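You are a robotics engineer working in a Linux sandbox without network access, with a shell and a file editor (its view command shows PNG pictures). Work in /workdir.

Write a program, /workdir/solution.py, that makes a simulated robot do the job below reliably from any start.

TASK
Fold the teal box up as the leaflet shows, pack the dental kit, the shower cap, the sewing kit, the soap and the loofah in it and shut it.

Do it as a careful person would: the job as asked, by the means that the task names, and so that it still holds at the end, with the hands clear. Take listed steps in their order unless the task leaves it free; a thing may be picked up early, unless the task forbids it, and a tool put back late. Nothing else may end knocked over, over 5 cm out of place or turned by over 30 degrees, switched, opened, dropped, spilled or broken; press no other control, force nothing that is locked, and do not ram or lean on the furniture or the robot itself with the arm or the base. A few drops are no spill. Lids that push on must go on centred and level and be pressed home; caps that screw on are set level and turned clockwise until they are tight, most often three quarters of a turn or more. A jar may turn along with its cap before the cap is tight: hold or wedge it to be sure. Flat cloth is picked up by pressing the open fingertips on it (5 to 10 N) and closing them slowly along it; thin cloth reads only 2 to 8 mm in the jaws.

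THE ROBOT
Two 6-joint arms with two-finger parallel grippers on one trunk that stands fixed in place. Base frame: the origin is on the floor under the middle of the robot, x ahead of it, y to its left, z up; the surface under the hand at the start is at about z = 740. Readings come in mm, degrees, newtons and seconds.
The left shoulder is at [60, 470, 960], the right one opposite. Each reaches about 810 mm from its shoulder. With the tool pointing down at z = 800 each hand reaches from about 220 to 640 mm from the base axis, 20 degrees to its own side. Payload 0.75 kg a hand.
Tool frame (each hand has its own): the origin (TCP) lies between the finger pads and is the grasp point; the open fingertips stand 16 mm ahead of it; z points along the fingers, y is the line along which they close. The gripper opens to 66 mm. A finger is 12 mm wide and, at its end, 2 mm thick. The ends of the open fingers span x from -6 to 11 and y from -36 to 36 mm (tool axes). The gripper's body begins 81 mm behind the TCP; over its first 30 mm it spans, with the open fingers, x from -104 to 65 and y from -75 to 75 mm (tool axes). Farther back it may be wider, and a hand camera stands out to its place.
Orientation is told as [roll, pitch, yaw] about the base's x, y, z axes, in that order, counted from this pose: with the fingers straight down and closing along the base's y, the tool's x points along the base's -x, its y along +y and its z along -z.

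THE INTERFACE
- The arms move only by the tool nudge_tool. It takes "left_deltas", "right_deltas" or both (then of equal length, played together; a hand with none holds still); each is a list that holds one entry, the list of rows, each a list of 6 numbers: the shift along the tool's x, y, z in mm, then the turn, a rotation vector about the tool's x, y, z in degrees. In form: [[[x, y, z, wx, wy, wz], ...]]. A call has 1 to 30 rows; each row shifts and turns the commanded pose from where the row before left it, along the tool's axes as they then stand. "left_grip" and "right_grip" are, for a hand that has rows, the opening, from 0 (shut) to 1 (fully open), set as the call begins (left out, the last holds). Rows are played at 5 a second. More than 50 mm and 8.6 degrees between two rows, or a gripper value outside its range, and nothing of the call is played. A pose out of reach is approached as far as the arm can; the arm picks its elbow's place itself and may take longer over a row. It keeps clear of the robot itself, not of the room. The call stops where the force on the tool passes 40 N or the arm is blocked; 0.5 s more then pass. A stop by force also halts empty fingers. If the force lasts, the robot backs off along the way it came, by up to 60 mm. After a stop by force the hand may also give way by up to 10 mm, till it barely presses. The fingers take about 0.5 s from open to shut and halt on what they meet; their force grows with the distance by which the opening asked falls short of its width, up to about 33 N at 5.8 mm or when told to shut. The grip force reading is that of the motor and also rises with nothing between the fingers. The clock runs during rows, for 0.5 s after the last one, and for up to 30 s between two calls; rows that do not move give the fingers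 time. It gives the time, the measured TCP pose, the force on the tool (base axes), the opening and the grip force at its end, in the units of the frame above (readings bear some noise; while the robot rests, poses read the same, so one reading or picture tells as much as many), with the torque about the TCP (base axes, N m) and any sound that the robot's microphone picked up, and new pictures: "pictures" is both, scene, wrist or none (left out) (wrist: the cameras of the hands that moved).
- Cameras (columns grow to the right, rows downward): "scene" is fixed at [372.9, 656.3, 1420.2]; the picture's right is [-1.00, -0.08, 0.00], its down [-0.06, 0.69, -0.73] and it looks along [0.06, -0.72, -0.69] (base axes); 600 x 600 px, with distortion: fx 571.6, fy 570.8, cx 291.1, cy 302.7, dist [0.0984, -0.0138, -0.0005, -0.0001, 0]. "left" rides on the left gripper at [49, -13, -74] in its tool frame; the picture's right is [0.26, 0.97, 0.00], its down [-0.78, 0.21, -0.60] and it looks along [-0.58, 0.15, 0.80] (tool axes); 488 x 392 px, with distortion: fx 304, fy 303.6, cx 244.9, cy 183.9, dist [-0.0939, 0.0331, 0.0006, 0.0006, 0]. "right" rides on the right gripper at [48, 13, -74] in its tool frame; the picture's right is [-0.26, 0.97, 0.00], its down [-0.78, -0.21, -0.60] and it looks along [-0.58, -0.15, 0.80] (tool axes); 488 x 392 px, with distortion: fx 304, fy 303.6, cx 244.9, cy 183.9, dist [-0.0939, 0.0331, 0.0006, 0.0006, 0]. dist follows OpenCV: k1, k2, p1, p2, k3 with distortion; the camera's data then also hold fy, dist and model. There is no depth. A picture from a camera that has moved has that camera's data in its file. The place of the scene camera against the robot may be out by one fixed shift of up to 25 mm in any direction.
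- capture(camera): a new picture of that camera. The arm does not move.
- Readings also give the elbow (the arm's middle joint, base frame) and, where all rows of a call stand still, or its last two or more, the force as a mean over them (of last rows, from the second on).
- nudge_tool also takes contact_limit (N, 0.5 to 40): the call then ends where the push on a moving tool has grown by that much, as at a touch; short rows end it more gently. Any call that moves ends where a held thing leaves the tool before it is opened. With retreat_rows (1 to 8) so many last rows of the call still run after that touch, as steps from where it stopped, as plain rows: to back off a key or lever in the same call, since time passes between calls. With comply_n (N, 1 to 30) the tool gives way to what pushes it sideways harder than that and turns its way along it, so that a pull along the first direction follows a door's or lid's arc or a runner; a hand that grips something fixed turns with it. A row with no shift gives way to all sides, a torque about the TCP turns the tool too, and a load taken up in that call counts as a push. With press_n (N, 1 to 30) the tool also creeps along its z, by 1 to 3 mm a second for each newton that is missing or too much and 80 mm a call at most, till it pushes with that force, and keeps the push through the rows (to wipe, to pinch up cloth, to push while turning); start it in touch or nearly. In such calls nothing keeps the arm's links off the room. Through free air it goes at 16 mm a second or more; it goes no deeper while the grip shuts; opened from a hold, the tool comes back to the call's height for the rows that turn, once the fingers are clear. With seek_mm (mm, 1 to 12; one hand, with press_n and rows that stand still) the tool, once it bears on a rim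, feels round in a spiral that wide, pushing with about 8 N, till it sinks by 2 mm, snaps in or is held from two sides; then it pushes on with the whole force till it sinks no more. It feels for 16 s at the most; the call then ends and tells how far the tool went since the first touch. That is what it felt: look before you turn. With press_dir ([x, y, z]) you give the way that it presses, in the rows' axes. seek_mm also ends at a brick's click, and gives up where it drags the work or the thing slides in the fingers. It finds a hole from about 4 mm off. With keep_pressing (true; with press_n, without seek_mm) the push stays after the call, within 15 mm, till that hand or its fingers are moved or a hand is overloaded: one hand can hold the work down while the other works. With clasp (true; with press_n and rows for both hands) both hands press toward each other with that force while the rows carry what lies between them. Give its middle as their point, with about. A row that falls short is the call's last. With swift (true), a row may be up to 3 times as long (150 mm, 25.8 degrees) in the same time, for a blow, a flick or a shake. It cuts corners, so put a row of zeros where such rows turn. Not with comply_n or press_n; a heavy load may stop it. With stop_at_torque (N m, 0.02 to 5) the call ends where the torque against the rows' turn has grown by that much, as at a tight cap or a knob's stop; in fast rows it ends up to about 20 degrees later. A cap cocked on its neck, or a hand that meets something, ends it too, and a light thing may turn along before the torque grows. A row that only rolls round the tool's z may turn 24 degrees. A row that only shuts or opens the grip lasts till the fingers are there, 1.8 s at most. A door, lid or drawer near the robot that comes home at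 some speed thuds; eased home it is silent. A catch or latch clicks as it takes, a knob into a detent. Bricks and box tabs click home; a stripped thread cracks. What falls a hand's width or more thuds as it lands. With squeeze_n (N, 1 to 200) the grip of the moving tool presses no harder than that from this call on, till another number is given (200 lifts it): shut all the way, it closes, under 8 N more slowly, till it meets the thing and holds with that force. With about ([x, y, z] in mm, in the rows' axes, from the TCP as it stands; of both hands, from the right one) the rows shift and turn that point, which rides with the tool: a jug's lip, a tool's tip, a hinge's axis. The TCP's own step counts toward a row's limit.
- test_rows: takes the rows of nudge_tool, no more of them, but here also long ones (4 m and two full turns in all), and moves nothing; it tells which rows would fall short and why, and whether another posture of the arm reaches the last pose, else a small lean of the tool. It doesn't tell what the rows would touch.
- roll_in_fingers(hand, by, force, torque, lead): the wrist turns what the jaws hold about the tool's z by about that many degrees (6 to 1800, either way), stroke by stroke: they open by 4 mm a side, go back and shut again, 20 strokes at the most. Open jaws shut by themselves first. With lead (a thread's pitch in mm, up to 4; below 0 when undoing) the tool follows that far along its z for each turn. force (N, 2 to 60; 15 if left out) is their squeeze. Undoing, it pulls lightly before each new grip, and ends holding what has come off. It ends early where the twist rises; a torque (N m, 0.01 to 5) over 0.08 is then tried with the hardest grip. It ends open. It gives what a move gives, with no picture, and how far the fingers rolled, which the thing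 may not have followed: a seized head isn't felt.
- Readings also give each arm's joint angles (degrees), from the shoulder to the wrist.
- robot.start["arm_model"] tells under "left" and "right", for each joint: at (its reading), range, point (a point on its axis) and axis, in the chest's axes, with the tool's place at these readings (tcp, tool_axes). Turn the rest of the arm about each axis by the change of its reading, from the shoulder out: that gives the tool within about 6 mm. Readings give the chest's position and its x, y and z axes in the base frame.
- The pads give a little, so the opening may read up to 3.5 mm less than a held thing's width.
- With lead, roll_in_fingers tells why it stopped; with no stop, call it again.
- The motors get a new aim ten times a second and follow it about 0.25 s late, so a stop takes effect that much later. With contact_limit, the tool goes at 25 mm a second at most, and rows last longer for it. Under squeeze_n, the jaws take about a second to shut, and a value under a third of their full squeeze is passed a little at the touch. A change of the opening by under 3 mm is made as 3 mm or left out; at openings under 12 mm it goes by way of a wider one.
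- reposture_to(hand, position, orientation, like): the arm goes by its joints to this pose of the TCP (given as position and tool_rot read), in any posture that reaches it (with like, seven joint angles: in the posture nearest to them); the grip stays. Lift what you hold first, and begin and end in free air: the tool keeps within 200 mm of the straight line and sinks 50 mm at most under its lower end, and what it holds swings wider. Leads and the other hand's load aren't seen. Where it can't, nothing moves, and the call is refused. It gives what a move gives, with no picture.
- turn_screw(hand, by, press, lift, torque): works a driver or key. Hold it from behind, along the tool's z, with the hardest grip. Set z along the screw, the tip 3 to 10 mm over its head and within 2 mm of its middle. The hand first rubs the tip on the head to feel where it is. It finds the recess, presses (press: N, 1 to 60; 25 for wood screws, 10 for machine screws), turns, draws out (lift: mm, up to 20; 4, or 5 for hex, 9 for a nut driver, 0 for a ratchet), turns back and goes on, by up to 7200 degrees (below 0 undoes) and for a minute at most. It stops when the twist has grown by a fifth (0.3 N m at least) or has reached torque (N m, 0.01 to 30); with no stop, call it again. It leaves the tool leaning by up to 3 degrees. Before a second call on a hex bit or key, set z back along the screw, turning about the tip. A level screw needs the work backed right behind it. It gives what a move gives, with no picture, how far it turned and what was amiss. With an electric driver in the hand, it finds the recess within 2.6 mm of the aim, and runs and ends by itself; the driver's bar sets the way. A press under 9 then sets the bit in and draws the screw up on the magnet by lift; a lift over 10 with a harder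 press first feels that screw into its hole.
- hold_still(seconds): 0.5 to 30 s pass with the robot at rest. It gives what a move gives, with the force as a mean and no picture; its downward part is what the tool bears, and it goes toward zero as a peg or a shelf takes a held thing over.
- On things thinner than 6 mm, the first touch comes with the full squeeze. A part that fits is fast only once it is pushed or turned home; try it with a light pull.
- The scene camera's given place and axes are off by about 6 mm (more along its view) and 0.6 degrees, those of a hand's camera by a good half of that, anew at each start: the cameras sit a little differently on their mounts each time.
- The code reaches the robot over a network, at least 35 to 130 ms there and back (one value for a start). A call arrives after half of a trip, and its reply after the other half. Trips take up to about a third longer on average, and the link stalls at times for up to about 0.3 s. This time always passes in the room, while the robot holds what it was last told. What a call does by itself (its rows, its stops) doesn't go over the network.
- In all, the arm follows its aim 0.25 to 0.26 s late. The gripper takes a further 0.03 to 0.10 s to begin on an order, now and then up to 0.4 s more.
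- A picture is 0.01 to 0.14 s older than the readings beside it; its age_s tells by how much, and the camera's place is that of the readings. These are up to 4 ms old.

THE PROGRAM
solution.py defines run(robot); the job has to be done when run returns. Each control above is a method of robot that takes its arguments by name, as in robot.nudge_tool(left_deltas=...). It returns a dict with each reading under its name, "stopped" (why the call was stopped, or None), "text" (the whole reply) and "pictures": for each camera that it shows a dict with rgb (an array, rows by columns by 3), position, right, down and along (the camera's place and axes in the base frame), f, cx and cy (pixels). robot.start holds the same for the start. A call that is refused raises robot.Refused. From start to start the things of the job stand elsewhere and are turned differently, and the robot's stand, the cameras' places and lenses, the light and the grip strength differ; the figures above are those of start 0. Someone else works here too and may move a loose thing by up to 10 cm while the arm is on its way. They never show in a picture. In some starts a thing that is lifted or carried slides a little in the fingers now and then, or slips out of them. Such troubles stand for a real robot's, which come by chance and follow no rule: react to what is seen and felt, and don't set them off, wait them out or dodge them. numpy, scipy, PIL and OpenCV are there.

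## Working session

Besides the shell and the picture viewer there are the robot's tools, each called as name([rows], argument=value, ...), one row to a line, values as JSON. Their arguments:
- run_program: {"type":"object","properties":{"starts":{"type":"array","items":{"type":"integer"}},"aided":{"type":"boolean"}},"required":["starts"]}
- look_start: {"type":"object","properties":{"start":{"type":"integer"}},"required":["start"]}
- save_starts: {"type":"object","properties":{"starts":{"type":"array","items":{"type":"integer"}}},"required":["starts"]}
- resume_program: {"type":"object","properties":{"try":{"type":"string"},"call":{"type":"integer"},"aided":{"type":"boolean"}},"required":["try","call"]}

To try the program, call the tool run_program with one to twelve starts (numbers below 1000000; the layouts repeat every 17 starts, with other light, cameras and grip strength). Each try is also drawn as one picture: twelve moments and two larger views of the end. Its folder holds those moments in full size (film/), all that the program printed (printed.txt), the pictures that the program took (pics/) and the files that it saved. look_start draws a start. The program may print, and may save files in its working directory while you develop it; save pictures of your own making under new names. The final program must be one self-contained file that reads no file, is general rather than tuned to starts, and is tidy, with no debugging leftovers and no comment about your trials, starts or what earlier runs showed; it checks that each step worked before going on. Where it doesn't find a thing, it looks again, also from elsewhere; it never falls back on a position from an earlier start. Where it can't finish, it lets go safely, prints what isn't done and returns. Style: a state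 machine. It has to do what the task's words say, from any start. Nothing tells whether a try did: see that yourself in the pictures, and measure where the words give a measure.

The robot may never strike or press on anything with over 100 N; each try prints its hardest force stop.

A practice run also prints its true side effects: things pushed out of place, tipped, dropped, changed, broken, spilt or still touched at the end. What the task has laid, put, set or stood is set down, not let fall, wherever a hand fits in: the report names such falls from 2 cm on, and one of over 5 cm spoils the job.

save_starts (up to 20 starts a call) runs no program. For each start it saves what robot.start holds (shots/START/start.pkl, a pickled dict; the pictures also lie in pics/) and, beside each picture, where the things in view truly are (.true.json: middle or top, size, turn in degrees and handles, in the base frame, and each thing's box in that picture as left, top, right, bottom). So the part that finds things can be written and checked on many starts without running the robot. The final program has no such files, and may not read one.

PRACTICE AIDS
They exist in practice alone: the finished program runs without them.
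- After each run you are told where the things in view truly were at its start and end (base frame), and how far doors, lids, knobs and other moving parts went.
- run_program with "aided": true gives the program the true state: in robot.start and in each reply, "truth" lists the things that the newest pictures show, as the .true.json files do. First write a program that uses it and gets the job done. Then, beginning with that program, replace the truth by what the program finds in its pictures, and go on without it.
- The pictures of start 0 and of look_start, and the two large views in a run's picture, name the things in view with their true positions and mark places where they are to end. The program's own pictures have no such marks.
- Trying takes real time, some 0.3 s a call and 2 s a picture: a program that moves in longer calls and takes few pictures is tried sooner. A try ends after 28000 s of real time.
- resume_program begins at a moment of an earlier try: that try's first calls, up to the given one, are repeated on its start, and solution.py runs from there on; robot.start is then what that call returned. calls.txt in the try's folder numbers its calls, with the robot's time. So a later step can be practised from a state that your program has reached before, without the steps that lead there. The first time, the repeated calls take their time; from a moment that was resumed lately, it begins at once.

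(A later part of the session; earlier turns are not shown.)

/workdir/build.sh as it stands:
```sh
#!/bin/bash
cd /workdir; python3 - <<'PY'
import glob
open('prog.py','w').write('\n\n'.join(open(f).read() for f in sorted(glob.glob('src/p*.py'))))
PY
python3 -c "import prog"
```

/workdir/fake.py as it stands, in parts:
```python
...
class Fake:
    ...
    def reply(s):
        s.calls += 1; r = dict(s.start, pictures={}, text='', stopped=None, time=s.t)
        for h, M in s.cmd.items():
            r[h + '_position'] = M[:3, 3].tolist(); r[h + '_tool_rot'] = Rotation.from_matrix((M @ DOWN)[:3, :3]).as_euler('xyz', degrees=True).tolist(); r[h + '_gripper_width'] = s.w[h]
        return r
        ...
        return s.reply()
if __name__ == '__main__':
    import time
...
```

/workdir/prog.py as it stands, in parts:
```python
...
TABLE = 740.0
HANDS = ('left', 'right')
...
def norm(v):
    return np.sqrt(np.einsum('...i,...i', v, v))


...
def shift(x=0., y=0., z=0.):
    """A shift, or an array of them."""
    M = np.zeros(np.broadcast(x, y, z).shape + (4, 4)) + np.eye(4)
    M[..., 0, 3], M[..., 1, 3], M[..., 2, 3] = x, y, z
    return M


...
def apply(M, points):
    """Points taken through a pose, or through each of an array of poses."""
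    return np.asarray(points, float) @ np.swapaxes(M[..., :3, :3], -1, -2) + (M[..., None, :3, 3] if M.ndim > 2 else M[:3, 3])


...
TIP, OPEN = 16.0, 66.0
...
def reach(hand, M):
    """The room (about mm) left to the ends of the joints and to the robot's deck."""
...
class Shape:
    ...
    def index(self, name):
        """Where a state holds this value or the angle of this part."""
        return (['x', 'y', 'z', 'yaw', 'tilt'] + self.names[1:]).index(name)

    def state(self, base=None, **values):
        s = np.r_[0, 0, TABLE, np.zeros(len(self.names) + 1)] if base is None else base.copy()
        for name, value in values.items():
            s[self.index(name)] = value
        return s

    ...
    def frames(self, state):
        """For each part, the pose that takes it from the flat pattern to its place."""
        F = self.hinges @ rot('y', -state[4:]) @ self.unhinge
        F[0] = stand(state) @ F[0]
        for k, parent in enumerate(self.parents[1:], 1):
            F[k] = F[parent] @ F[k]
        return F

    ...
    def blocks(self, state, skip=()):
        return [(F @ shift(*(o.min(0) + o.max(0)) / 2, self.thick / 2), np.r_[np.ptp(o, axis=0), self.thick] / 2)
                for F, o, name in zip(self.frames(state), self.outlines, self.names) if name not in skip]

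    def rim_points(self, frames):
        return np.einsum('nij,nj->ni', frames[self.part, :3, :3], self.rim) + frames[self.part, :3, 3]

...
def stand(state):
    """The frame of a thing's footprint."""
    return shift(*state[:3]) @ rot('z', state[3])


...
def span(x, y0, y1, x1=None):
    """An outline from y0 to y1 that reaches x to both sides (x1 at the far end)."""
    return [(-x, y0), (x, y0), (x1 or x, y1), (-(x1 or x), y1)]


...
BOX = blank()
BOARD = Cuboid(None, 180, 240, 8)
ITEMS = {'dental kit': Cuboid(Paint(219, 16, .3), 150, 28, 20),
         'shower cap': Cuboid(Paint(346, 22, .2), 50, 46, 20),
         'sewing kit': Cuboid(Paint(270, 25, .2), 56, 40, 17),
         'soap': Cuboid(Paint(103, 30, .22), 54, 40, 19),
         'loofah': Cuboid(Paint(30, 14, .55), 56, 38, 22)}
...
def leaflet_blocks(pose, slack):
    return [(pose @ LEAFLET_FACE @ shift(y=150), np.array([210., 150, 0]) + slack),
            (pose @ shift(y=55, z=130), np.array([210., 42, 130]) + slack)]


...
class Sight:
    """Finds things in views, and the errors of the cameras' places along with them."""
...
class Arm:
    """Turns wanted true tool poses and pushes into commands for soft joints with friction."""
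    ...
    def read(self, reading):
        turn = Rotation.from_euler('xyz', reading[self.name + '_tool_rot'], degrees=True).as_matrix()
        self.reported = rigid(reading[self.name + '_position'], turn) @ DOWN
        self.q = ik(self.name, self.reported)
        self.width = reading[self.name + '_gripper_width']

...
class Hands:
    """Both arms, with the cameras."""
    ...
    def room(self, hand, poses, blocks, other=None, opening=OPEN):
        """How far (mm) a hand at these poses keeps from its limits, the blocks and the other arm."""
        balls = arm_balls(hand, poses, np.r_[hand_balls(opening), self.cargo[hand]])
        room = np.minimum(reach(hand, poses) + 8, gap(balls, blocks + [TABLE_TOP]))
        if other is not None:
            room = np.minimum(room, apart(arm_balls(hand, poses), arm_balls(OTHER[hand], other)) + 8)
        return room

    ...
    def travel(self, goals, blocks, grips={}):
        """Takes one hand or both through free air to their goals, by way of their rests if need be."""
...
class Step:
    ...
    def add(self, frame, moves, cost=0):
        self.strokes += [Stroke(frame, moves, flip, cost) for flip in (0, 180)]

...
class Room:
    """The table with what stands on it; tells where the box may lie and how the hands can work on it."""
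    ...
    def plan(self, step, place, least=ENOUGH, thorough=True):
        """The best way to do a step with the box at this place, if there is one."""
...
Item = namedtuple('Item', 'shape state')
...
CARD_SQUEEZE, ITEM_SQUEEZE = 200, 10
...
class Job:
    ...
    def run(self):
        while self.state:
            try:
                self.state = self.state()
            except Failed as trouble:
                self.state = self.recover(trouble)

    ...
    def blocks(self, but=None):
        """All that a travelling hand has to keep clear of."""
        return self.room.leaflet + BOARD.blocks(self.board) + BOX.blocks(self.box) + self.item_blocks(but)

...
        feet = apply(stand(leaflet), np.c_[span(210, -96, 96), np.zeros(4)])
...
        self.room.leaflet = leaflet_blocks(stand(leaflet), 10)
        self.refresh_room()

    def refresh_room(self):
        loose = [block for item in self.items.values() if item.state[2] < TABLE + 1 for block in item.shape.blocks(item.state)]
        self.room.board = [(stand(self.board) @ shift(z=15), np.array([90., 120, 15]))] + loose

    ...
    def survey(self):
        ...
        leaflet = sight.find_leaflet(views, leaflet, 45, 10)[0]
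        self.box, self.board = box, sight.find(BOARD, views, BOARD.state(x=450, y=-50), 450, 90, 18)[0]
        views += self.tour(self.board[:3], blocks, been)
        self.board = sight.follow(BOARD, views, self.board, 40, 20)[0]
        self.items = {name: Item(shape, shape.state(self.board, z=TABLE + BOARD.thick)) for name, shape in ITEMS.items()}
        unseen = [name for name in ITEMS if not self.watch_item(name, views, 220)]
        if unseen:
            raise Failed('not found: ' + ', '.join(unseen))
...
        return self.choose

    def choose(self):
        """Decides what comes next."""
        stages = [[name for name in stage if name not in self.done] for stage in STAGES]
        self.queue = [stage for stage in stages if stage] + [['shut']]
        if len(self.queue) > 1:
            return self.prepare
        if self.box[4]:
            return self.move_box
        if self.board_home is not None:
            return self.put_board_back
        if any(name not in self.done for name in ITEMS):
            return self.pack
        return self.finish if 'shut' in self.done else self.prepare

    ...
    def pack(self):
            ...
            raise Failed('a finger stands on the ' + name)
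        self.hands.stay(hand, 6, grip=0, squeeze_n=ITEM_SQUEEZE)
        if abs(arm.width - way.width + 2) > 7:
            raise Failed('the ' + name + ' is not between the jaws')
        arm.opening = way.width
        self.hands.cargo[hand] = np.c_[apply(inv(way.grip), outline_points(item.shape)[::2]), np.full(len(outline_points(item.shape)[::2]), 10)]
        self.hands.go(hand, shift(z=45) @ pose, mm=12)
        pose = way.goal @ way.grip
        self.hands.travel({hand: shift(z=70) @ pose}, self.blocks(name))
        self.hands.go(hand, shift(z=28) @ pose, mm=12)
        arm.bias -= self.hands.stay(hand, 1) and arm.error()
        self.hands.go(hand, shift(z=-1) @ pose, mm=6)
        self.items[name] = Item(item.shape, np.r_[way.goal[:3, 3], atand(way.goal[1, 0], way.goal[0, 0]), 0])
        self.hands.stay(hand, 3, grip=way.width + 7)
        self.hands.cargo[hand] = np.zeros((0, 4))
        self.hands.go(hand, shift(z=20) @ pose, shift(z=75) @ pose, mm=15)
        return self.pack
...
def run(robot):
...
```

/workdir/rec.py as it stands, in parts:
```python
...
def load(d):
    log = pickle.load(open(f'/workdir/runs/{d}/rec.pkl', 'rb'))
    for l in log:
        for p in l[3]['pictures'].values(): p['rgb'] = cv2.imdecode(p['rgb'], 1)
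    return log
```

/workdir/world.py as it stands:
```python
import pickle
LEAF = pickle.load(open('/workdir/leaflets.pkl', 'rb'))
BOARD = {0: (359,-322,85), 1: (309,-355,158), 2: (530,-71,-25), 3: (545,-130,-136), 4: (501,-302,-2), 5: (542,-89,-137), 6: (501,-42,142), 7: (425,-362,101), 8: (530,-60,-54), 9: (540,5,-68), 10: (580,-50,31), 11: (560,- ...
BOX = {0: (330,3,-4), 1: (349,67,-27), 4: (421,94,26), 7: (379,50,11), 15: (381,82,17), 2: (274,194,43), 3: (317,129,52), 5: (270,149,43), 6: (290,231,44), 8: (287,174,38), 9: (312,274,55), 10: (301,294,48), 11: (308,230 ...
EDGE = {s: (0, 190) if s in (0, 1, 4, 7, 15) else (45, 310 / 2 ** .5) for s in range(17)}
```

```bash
        self.hands.travel(goals, self.blocks(), {h: grips[h] for h in grips if h in goals})

    def perform(self, hand, stroke, place, press):
        """Plays a stroke while the other hand presses and pushes back; gives the angle that it gauged."""
        hands, other = self.hands, OTHER[hand]
        arm, frame, flip = hands.arm[hand], place @ stroke.frame, rot('z', stroke.flip)
        hold, goal, bias, reached = hands.arm[other].aim, arm.aim, arm.bias.copy(), None
        for m in stroke.moves:
            force, point = frame[:3, :3] @ m.force, apply(flip, m.point)
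            goals = [frame @ M @ flip for M in m.poses] or [goal]
            goal = goals[-1]
            for _ in range(3):
                path = [arm.aim]
                for M in goals:
                    path += line(path[-1], M, m.mm, 8 if m.mm > 20 else 4, m.rows)
                paths, loads = {hand: path[1:]}, {hand: (*force, *point)}
                if press:
                    paths[other], loads[other] = [hold] * len(paths[hand]), (*-.8 * force[:2], -press, *MID)
                try:
                    hands.move(paths, loads, {hand: m.grip}, squeeze_n=CARD_SQUEEZE if m.grip == 0 else None)
                    break
                except Blocked as stop:
                    if 'left the tool' in str(stop):
                        goals = [goal]
                    elif m.force[2] < -8:
                        break
                    else:
                        raise
            u, _, w = apply(inv(frame) @ arm.pose(), point)
            wanted = apply(inv(frame) @ goal, point)[2]
            if m.duty == 'feel':
                if abs(w - wanted) > 6:
                    raise Failed('the table is not where it should be')
                frame = frame @ shift(z=w - wanted)
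            elif m.duty == 'trim':
                arm.bias[2] -= max(0, w - wanted - .5)
            elif m.duty == 'untrim':
                arm.bias = bias
            elif m.duty == 'pinched' and not .8 < arm.width < 8:
                raise Failed('the card is not between the jaws')
            elif m.duty == 'gauge':
                reached = atand(w - 1.5, u) % 360 + 2
            elif m.duty == 'release':
                self.let_go(other)
                press = 0
        return reached

    def let_go(self, hand):
        """Lifts a hand that presses on something."""
        arm = self.hands.arm[hand]
        if arm.load[2] < 0:
            self.hands.stay(hand, 2, load=NO_LOAD)
            self.hands.go(hand, shift(z=8) @ arm.aim, shift(z=60) @ arm.aim, mm=20)

    def withdraw(self, hand):
        """Opens a hand a little and lifts it clear, whatever it was doing."""
        arm = self.hands.arm[hand]
        try:
            self.hands.go(hand, arm.pose(), least=3, load=NO_LOAD, grip=min(OPEN, arm.width + 14))
            self.hands.cargo[hand] = np.zeros((0, 4))
            rise = np.clip(TABLE + 130 - arm.aim[2, 3], 20, 110)
            self.hands.go(hand, shift(z=rise) @ arm.aim, mm=15)
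        except Blocked as stop:
            print('The', hand, 'hand is held up:', stop)

    def pinch_along(self, hand, path):
        """Pinches a wall of the box at the first pose, takes it along the others and lets go."""
        hands = self.hands
        self.approach({hand: path[0] @ shift(z=-55)}, {hand: 36}, path)
        before = stand(self.box)
        if self.watch_box(hands.capture(hand, 'scene')) > 12:
            raise Failed('the box has moved')
        hands.go(hand, stand(self.box) @ inv(before) @ path[0], mm=12)
        hands.stay(hand, 3, grip=0, squeeze_n=CARD_SQUEEZE)
        if not .8 < hands.arm[hand].width < 12:
            raise Failed('the wall is not between the jaws')
        hands.go(hand, *shift(z=2) @ path[1:], path[-1], mm=20, deg=5)
        hands.stay(hand, 2, grip=30)
        hands.go(hand, path[-1] @ shift(z=-60))

    def drag_along(self, hand, path):
        """Presses the shut fingers on a flat thing at the first pose and drags it along the others."""
        hands = self.hands
        self.approach({hand: shift(z=40) @ path[0]}, {hand: 0}, path)
        hands.go(hand, shift(z=8) @ path[0], path[0], mm=8)
        hands.stay(hand, 3, load=(0, 0, -12, *MID))
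        way = path[-1][:2, 3] - path[0][:2, 3]
        hands.go(hand, *path[1:], mm=12, load=(0, 0, -12, *MID))
        for _ in range(2):
            hands.arm[hand].bias[:2] -= hands.arm[hand].error()[:2]
            hands.stay(hand, 3)
        hands.go(hand, hands.arm[hand].pose(), least=3, load=NO_LOAD)
        hands.arm[hand].bias[:2] = 0
        hands.go(hand, shift(z=8) @ path[-1], shift(z=60) @ path[-1], mm=20)


def run(robot):
    Job(robot).run()
E
python3 - <<'E'
s=open('/workdir/src/p1_geometry.py').read()
s=s.replace('''class Blocked(''','''class Hopeless(Failed):
    """Trying again would not help."""


class Blocked(''')
open('/workdir/src/p1_geometry.py','w').write(s)
s=open('/workdir/src/p6_plan.py').read()
s=s.replace('''    def add(self, frame''','''    def achieved(self, state):
        """Whether the box in this state shows the fold."""
        def angle(*parts):
            return sum(state[BOX.index(part)] for part in parts)

        if self.name in ('inner', 'tabs'):
            return angle('front') > 78 and angle('top', 'inner') > 160
        if self.name == 'shut':
            return angle('back', 'lid') > 174 and angle('flap') > 80
        least = {'front': 25, 'back': 33, 'flap': 45}.get(self.name, 80)
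        return angle(self.name) > least and (self.name != 'front' or angle('top') > 30)

    def add(self, frame''')
open('/workdir/src/p6_plan.py','w').write(s)
s=open('/workdir/src/p7_job.py').read()
s=s.replace("step.keys[step.strokes.index(plan.stroke)]","poses_of(plan.stroke)")
open('/workdir/src/p7_job.py','w').write(s)
E
mv src/p6b_pack.py src/p7_pack.py; mv src/p7_job.py src/p8_job.py; ./build.sh; wc -l prog.py; grep -o '"name": "[a-z ]*"' shots/2/*/*.true.json shots/2/*.true.json 2>/dev/null | sort | uniq | head -40; python3 -c "
import pickle
L=pickle.load(open('/workdir/layouts.pkl','rb')); print(type(L), len(L)); k=list(L)[0] if isinstance(L,dict) else 0; print(str(L[k])[:1500])"
```

```text
1749 prog.py
shots/2/pics/000_left.true.json:"name": "dental kit"
shots/2/pics/000_left.true.json:"name": "loofah"
shots/2/pics/000_left.true.json:"name": "sewing kit"
shots/2/pics/000_left.true.json:"name": "shower cap"
shots/2/pics/000_left.true.json:"name": "soap"
shots/2/pics/000_left.true.json:"name": "sundries board"
shots/2/pics/000_left.true.json:"name": "teal box back wall"
shots/2/pics/000_left.true.json:"name": "teal box front wall"
shots/2/pics/000_left.true.json:"name": "teal box inner wall"
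shots/2/pics/000_left.true.json:"name": "teal box inside"
shots/2/pics/000_left.true.json:"name": "teal box left front ear"
shots/2/pics/000_left.true.json:"name": "teal box left side"
shots/2/pics/000_left.true.json:"name": "teal box right front ear"
shots/2/pics/000_left.true.json:"name": "teal box right side"
shots/2/pics/000_left.true.json:"name": "teal box wall top"
shots/2/pics/000_left.true.json:"name": "teal box"
shots/2/pics/000_right.true.json:"name": "dental kit"
shots/2/pics/000_right.true.json:"name": "loofah"
shots/2/pics/000_right.true.json:"name": "sewing kit"
shots/2/pics/000_right.true.json:"name": "shower cap"
shots/2/pics/000_right.true.json:"name": "soap"
shots/2/pics/000_right.true.json:"name": "sundries board"
shots/2/pics/000_right.true.json:"name": "teal box back wall"
shots/2/pics/000_right.true.json:"name": "teal box front wall"
shots/2/pics/000_right.true.json:"name": "teal box inner wall"
shots/2/pics/000_right.true.json:"name": "teal box inside"
shots/2/pics/000_right.true.json:"name": "teal box left front ear"
shots/2/pics/000_right.true.json:"name": "teal box left side"
shots/2/pics/000_right.true.json:"name": "teal box right front ear"
shots/2/pics/000_right.true.json:"name": "teal box right side"
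shots/2/pics/000_right.true.json:"name": "teal box wall top"
shots/2/pics/000_right.true.json:"name": "teal box"
shots/2/pics/000_scene.true.json:"name": "dental kit"
shots/2/pics/000_scene.true.json:"name": "loofah"
shots/2/pics/000_scene.true.json:"name": "sewing kit"
shots/2/pics/000_scene.true.json:"name": "shower cap"
shots/2/pics/000_scene.true.json:"name": "soap"
shots/2/pics/000_scene.true.json:"name": "sundries board"
shots/2/pics/000_scene.true.json:"name": "teal box back wall"
shots/2/pics/000_scene.true.json:"name": "teal box front wall"
<class 'dict'> 17
(array([ 349.43440253,  652.81038076, 1407.75918534]), {'teal box': {'name': 'teal box', 'centre': [330.0, 3.0, 741.0], 'size': [203.0, 173.0, 3.0], 'yaw': -4.0, 'tilt': 0, 'foot_top_z': [740.0, 743.0], 'box': [265, 285, 402, 376]}, 'dental kit': {'name': 'dental kit', 'centre': [268.0, -315.0, 758.0], 'size': [150.0, 28.0, 20.0], 'yaw': 85.0, 'tilt': 0, 'foot_top_z': [748.0, 768.0], 'box': [362, 183, 381, 236]}, 'teal box inside': {'name': 'teal box inside', 'top': [330.0, 5.0, 743.0], 'size': [176.0, 136.0], 'yaw': -4.0}, 'shower cap': {'name': 'shower cap', 'centre': [346.0, -369.0, 758.0], 'size': [50.0, 46.0, 20.0], 'yaw': 85.0, 'tilt': 0, 'foot_top_z': [748.0, 768.0], 'box': [320, 180, 345, 203]}, 'sewing kit': {'name': 'sewing kit', 'centre': [353.0, -274.0, 756.0], 'size': [56.0, 40.0, 17.0], 'yaw': 85.0, 'tilt': 0, 'foot_top_z': [748.0, 765.0], 'box': [316, 207, 340, 232]}, 'soap': {'name': 'soap', 'centre': [433.0, -376.0, 757.0], 'size': [54.0, 40.0, 19.0], 'yaw': 85.0, 'tilt': 0, 'foot_top_z': [748.0, 767.0], 'box': [279, 177, 302, 200]}, 'loofah': {'name': 'loofah', 'centre': [441.0, -281.0, 759.0], 'size': [56.0, 38.0, 22.0], 'yaw': 85.0, 'tilt': 0, 'foot_top_z': [748.0, 770.0], 'box': [271, 201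, 295, 228]}, 'sundries board': {'name': 'sundries board', 'centre': [359.0, -322.0, 744.0], 'size': [180.0, 240.0, 8.0], 'yaw': 85.0, 'tilt': 0, 'foot_top_z': [740.0, 748.0], 'box': [258, 180, 387, 244]}, 'teal box left side': {'name': 'teal box left side', 'centre': [20
```

```bash
cd /workdir && ls src && cat > dream.py <<'E'
"""The state machine on a kinematic robot with ideal perception and ideal folds."""
import sys, time, pickle, traceback
import prog
from prog import *
from fake import Fake
from world import BOX as BX, BOARD as BD, LEAF
np.set_printoptions(precision=0, suppress=True, linewidth=200)
LAY = pickle.load(open('layouts.pkl', 'rb'))
Arm.setpoint = lambda s, M, load: M
Hands.capture = lambda s, *c: (setattr(s.robot, 'pics', s.robot.pics + len(c)), [])[1]
Sight.fit = lambda s, shape, views, state, *a: (state, 0, 999)
Sight.follow = lambda s, shape, views, state, *a: (state.copy(), 0, 999)
Sight.agreement = lambda s, shape, views, states: np.zeros(len(states))
class Robot(Fake):
    pics = 0
    def nudge_tool(s, **k):
        r = super().nudge_tool(**k)
        for h in HANDS:
            if k.get(h + '_grip') == 0:
                s.w[h] = 2.5
                if k.get('squeeze_n') == ITEM_SQUEEZE:
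                    it = min(s.job.items.values(), key=lambda i: norm(i.state[:3] - s.cmd[h][:3, 3]))
                    s.w[h] = it.shape.size[int(abs(stand(it.state)[:3, 1] @ s.cmd[h][:3, 1]) > .7)] - 2
            s.low = min(getattr(s, 'low', 99), reach(h, s.cmd[h]))
        s.clicks = 1
        return dict(s.reply(), text='click')
class Dream(Job):
    def survey(s):
        n = s.n; s.box = BOX.state(x=BX[n][0], y=BX[n][1], yaw=BX[n][2]); s.board = BOARD.state(x=BD[n][0], y=BD[n][1], yaw=BD[n][2])
        for name, shape in ITEMS.items():
            t = LAY[n][1].get(name)
            if t: s.items[name] = Item(shape, shape.state(x=t['centre'][0], y=t['centre'][1], z=748, yaw=t['yaw']))
            else: s.done.add(name); s.say('NO ' + name)
        s.furnish(np.array([*LEAF[n][:2], TABLE, LEAF[n][2]]))
        return s.choose
    def say(s, t): s.log.append(t)
    def slide_board(s, goal, tol): s.goal = goal; s.say('board%s' % (goal - s.board[:2])); super().slide_board(goal, tol)
    def drag_along(s, hand, path):
        super().drag_along(hand, path); s.say('drag:%s%.0f' % (hand[0], np.degrees(np.arccos(-path[0][2, 2]))))
        if path[0][2, 3] - TIP * -path[0][2, 2] > 747.5:
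            d = path[-1][:2, 3] - path[0][:2, 3]; s.board[:2] += d
            for it in s.items.values(): it.state[:2] += d
    def move_box(s):
        r = super().move_box(); s.say('->%s' % s.box[[0, 1, 3, 4]]); return r
    def fold(s):
        s.say('%s:%s%.0f' % (''.join(w[0] for w in s.step.name.split('_')), s.plan.hand[0].upper(), s.plan.margin)); return super().fold()
    def stopover(s, *a): s.say('STOP'); return super().stopover(*a)
    def recover(s, t): s.say('TROUBLE(%s)' % t); return super().recover(t)
if __name__ == '__main__':
    import io, contextlib
    for n in map(int, sys.argv[1:]):
        r = Robot(n); t = time.time(); j = Dream(r); r.job = j; j.n = n; j.log = []
        try:
            with contextlib.redirect_stdout(io.StringIO()): j.run()
        except Exception: traceback.print_exc()
        print(n, ' '.join(j.log).replace('. ', ' ').replace('.]', ']').replace('  ', ' '), '| DONE' if 'shut' in j.done else '| FAIL', 'sim %.0f calls %d pics %d cpu %.0f low %.0f' % (r.t, r.calls // 2, r.pics, time.time() - t, r.low), flush=True)
E
python3 - <<'E'
s=open('/workdir/src/p8_job.py').read()
old=s[s.index("        feet = apply(stand(leaflet)"):s.index("    def choose(self)")]
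s=s.replace(old,"        self.furnish(leaflet)\n        return self.choose\n\n")
s=s.replace('''    def refresh_room(self):''','''    def furnish(self, leaflet):
        """Takes the table to be at least as large as the patch on which the things stand."""
        feet = apply(stand(leaflet), np.c_[span(210, -96, 96), np.zeros(4)])
        self.room = Room(np.r_[BOX.rim_points(BOX.frames(self.box)), BOARD.rim_points(BOARD.frames(self.board)), feet])
        self.room.leaflet = leaflet_blocks(stand(leaflet), 10)
        self.refresh_room()

    def refresh_room(self):''')
s=s.replace("self.hands.travel({hand: shift(z=70) @ pose}, self.blocks(name))","self.hands.travel({hand: shift(z=70) @ pose}, self.blocks(name))")
open('/workdir/src/p8_job.py','w').write(s)
E
./build.sh; export OMP_NUM_THREADS=1 OPENBLAS_NUM_THREADS=1; timeout 550 python3 dream.py 7 > o1 2>&1 & timeout 550 python3 dream.py 2 > o2 2>&1; wait; cat o1 o2
```

```text
p1_geometry.py
p2_shapes.py
p3_vision.py
p4_motion.py
p5_strokes.py
p6_plan.py
p7_pack.py
p8_job.py
7 r:L28 ->[372 100 61  0] l:R28 rfe:L23 lfe:R28 ->[388 68  1  0] rbe:L28 lbe:L28 f:R28 i:R28 t:R28 b:L26 ->[532 -28 51 47] rw:L28 lw:R28 f:L23 ->[388 100  1  0] STOP TROUBLE(no way to pack the dental kit) | FAIL sim 523 calls 286 pics 112 cpu 105 low 23
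2 r:L28 ->[274 194 43  0] board[ 89 -65] drag:r15 ->[372 116 63  0] l:R28 rfe:L28 lfe:R28 ->[372 20  3  0] rbe:L28 lbe:L23 ->[356 52 13  0] f:R28 i:R28 t:R28 b:L28 ->[516 -12 53 47] rw:L28 lw:R28 f:L28 ->[388 164 23  0] board[-89 65] drag:r15 STOP STOP STOP s:L28 | DONE sim 803 calls 442 pics 177 cpu 126 low -2
```

```bash
cd /workdir && ls && wc -l src/*.py && cat build.sh
```

```text
__pycache__
an1.py
an10.py
an11.py
an2.py
an3.py
an4.py
an5.py
an6.py
an7.py
an8.py
an9.py
build.sh
core.py
dev.py
dream.py
dv.py
f1.py
f2.py
f3.py
fake.py
fit2.pkl
l2.sh
last.sh
lay.py
layouts.pkl
leaflets.pkl
lib.py
mont.py
o1
o2
pics
plan.pkl
prog.py
rec.py
runs
shots
sk.py
sk2.py
sk3.py
solution.py
src
start0
t1.py
t2.py
t3.py
t4.py
t5.py
t6.py
t7.py
top.py
tv.py
v
world.py
  203 src/p1_geometry.py
  143 src/p2_shapes.py
  167 src/p3_vision.py
  221 src/p4_motion.py
  191 src/p5_strokes.py
  295 src/p6_plan.py
   66 src/p7_pack.py
  453 src/p8_job.py
 1739 total
#!/bin/bash
cd /workdir; python3 - <<'PY'
import glob
open('prog.py','w').write('\n\n'.join(open(f).read() for f in sorted(glob.glob('src/p*.py'))))
PY
python3 -c "import prog"
```

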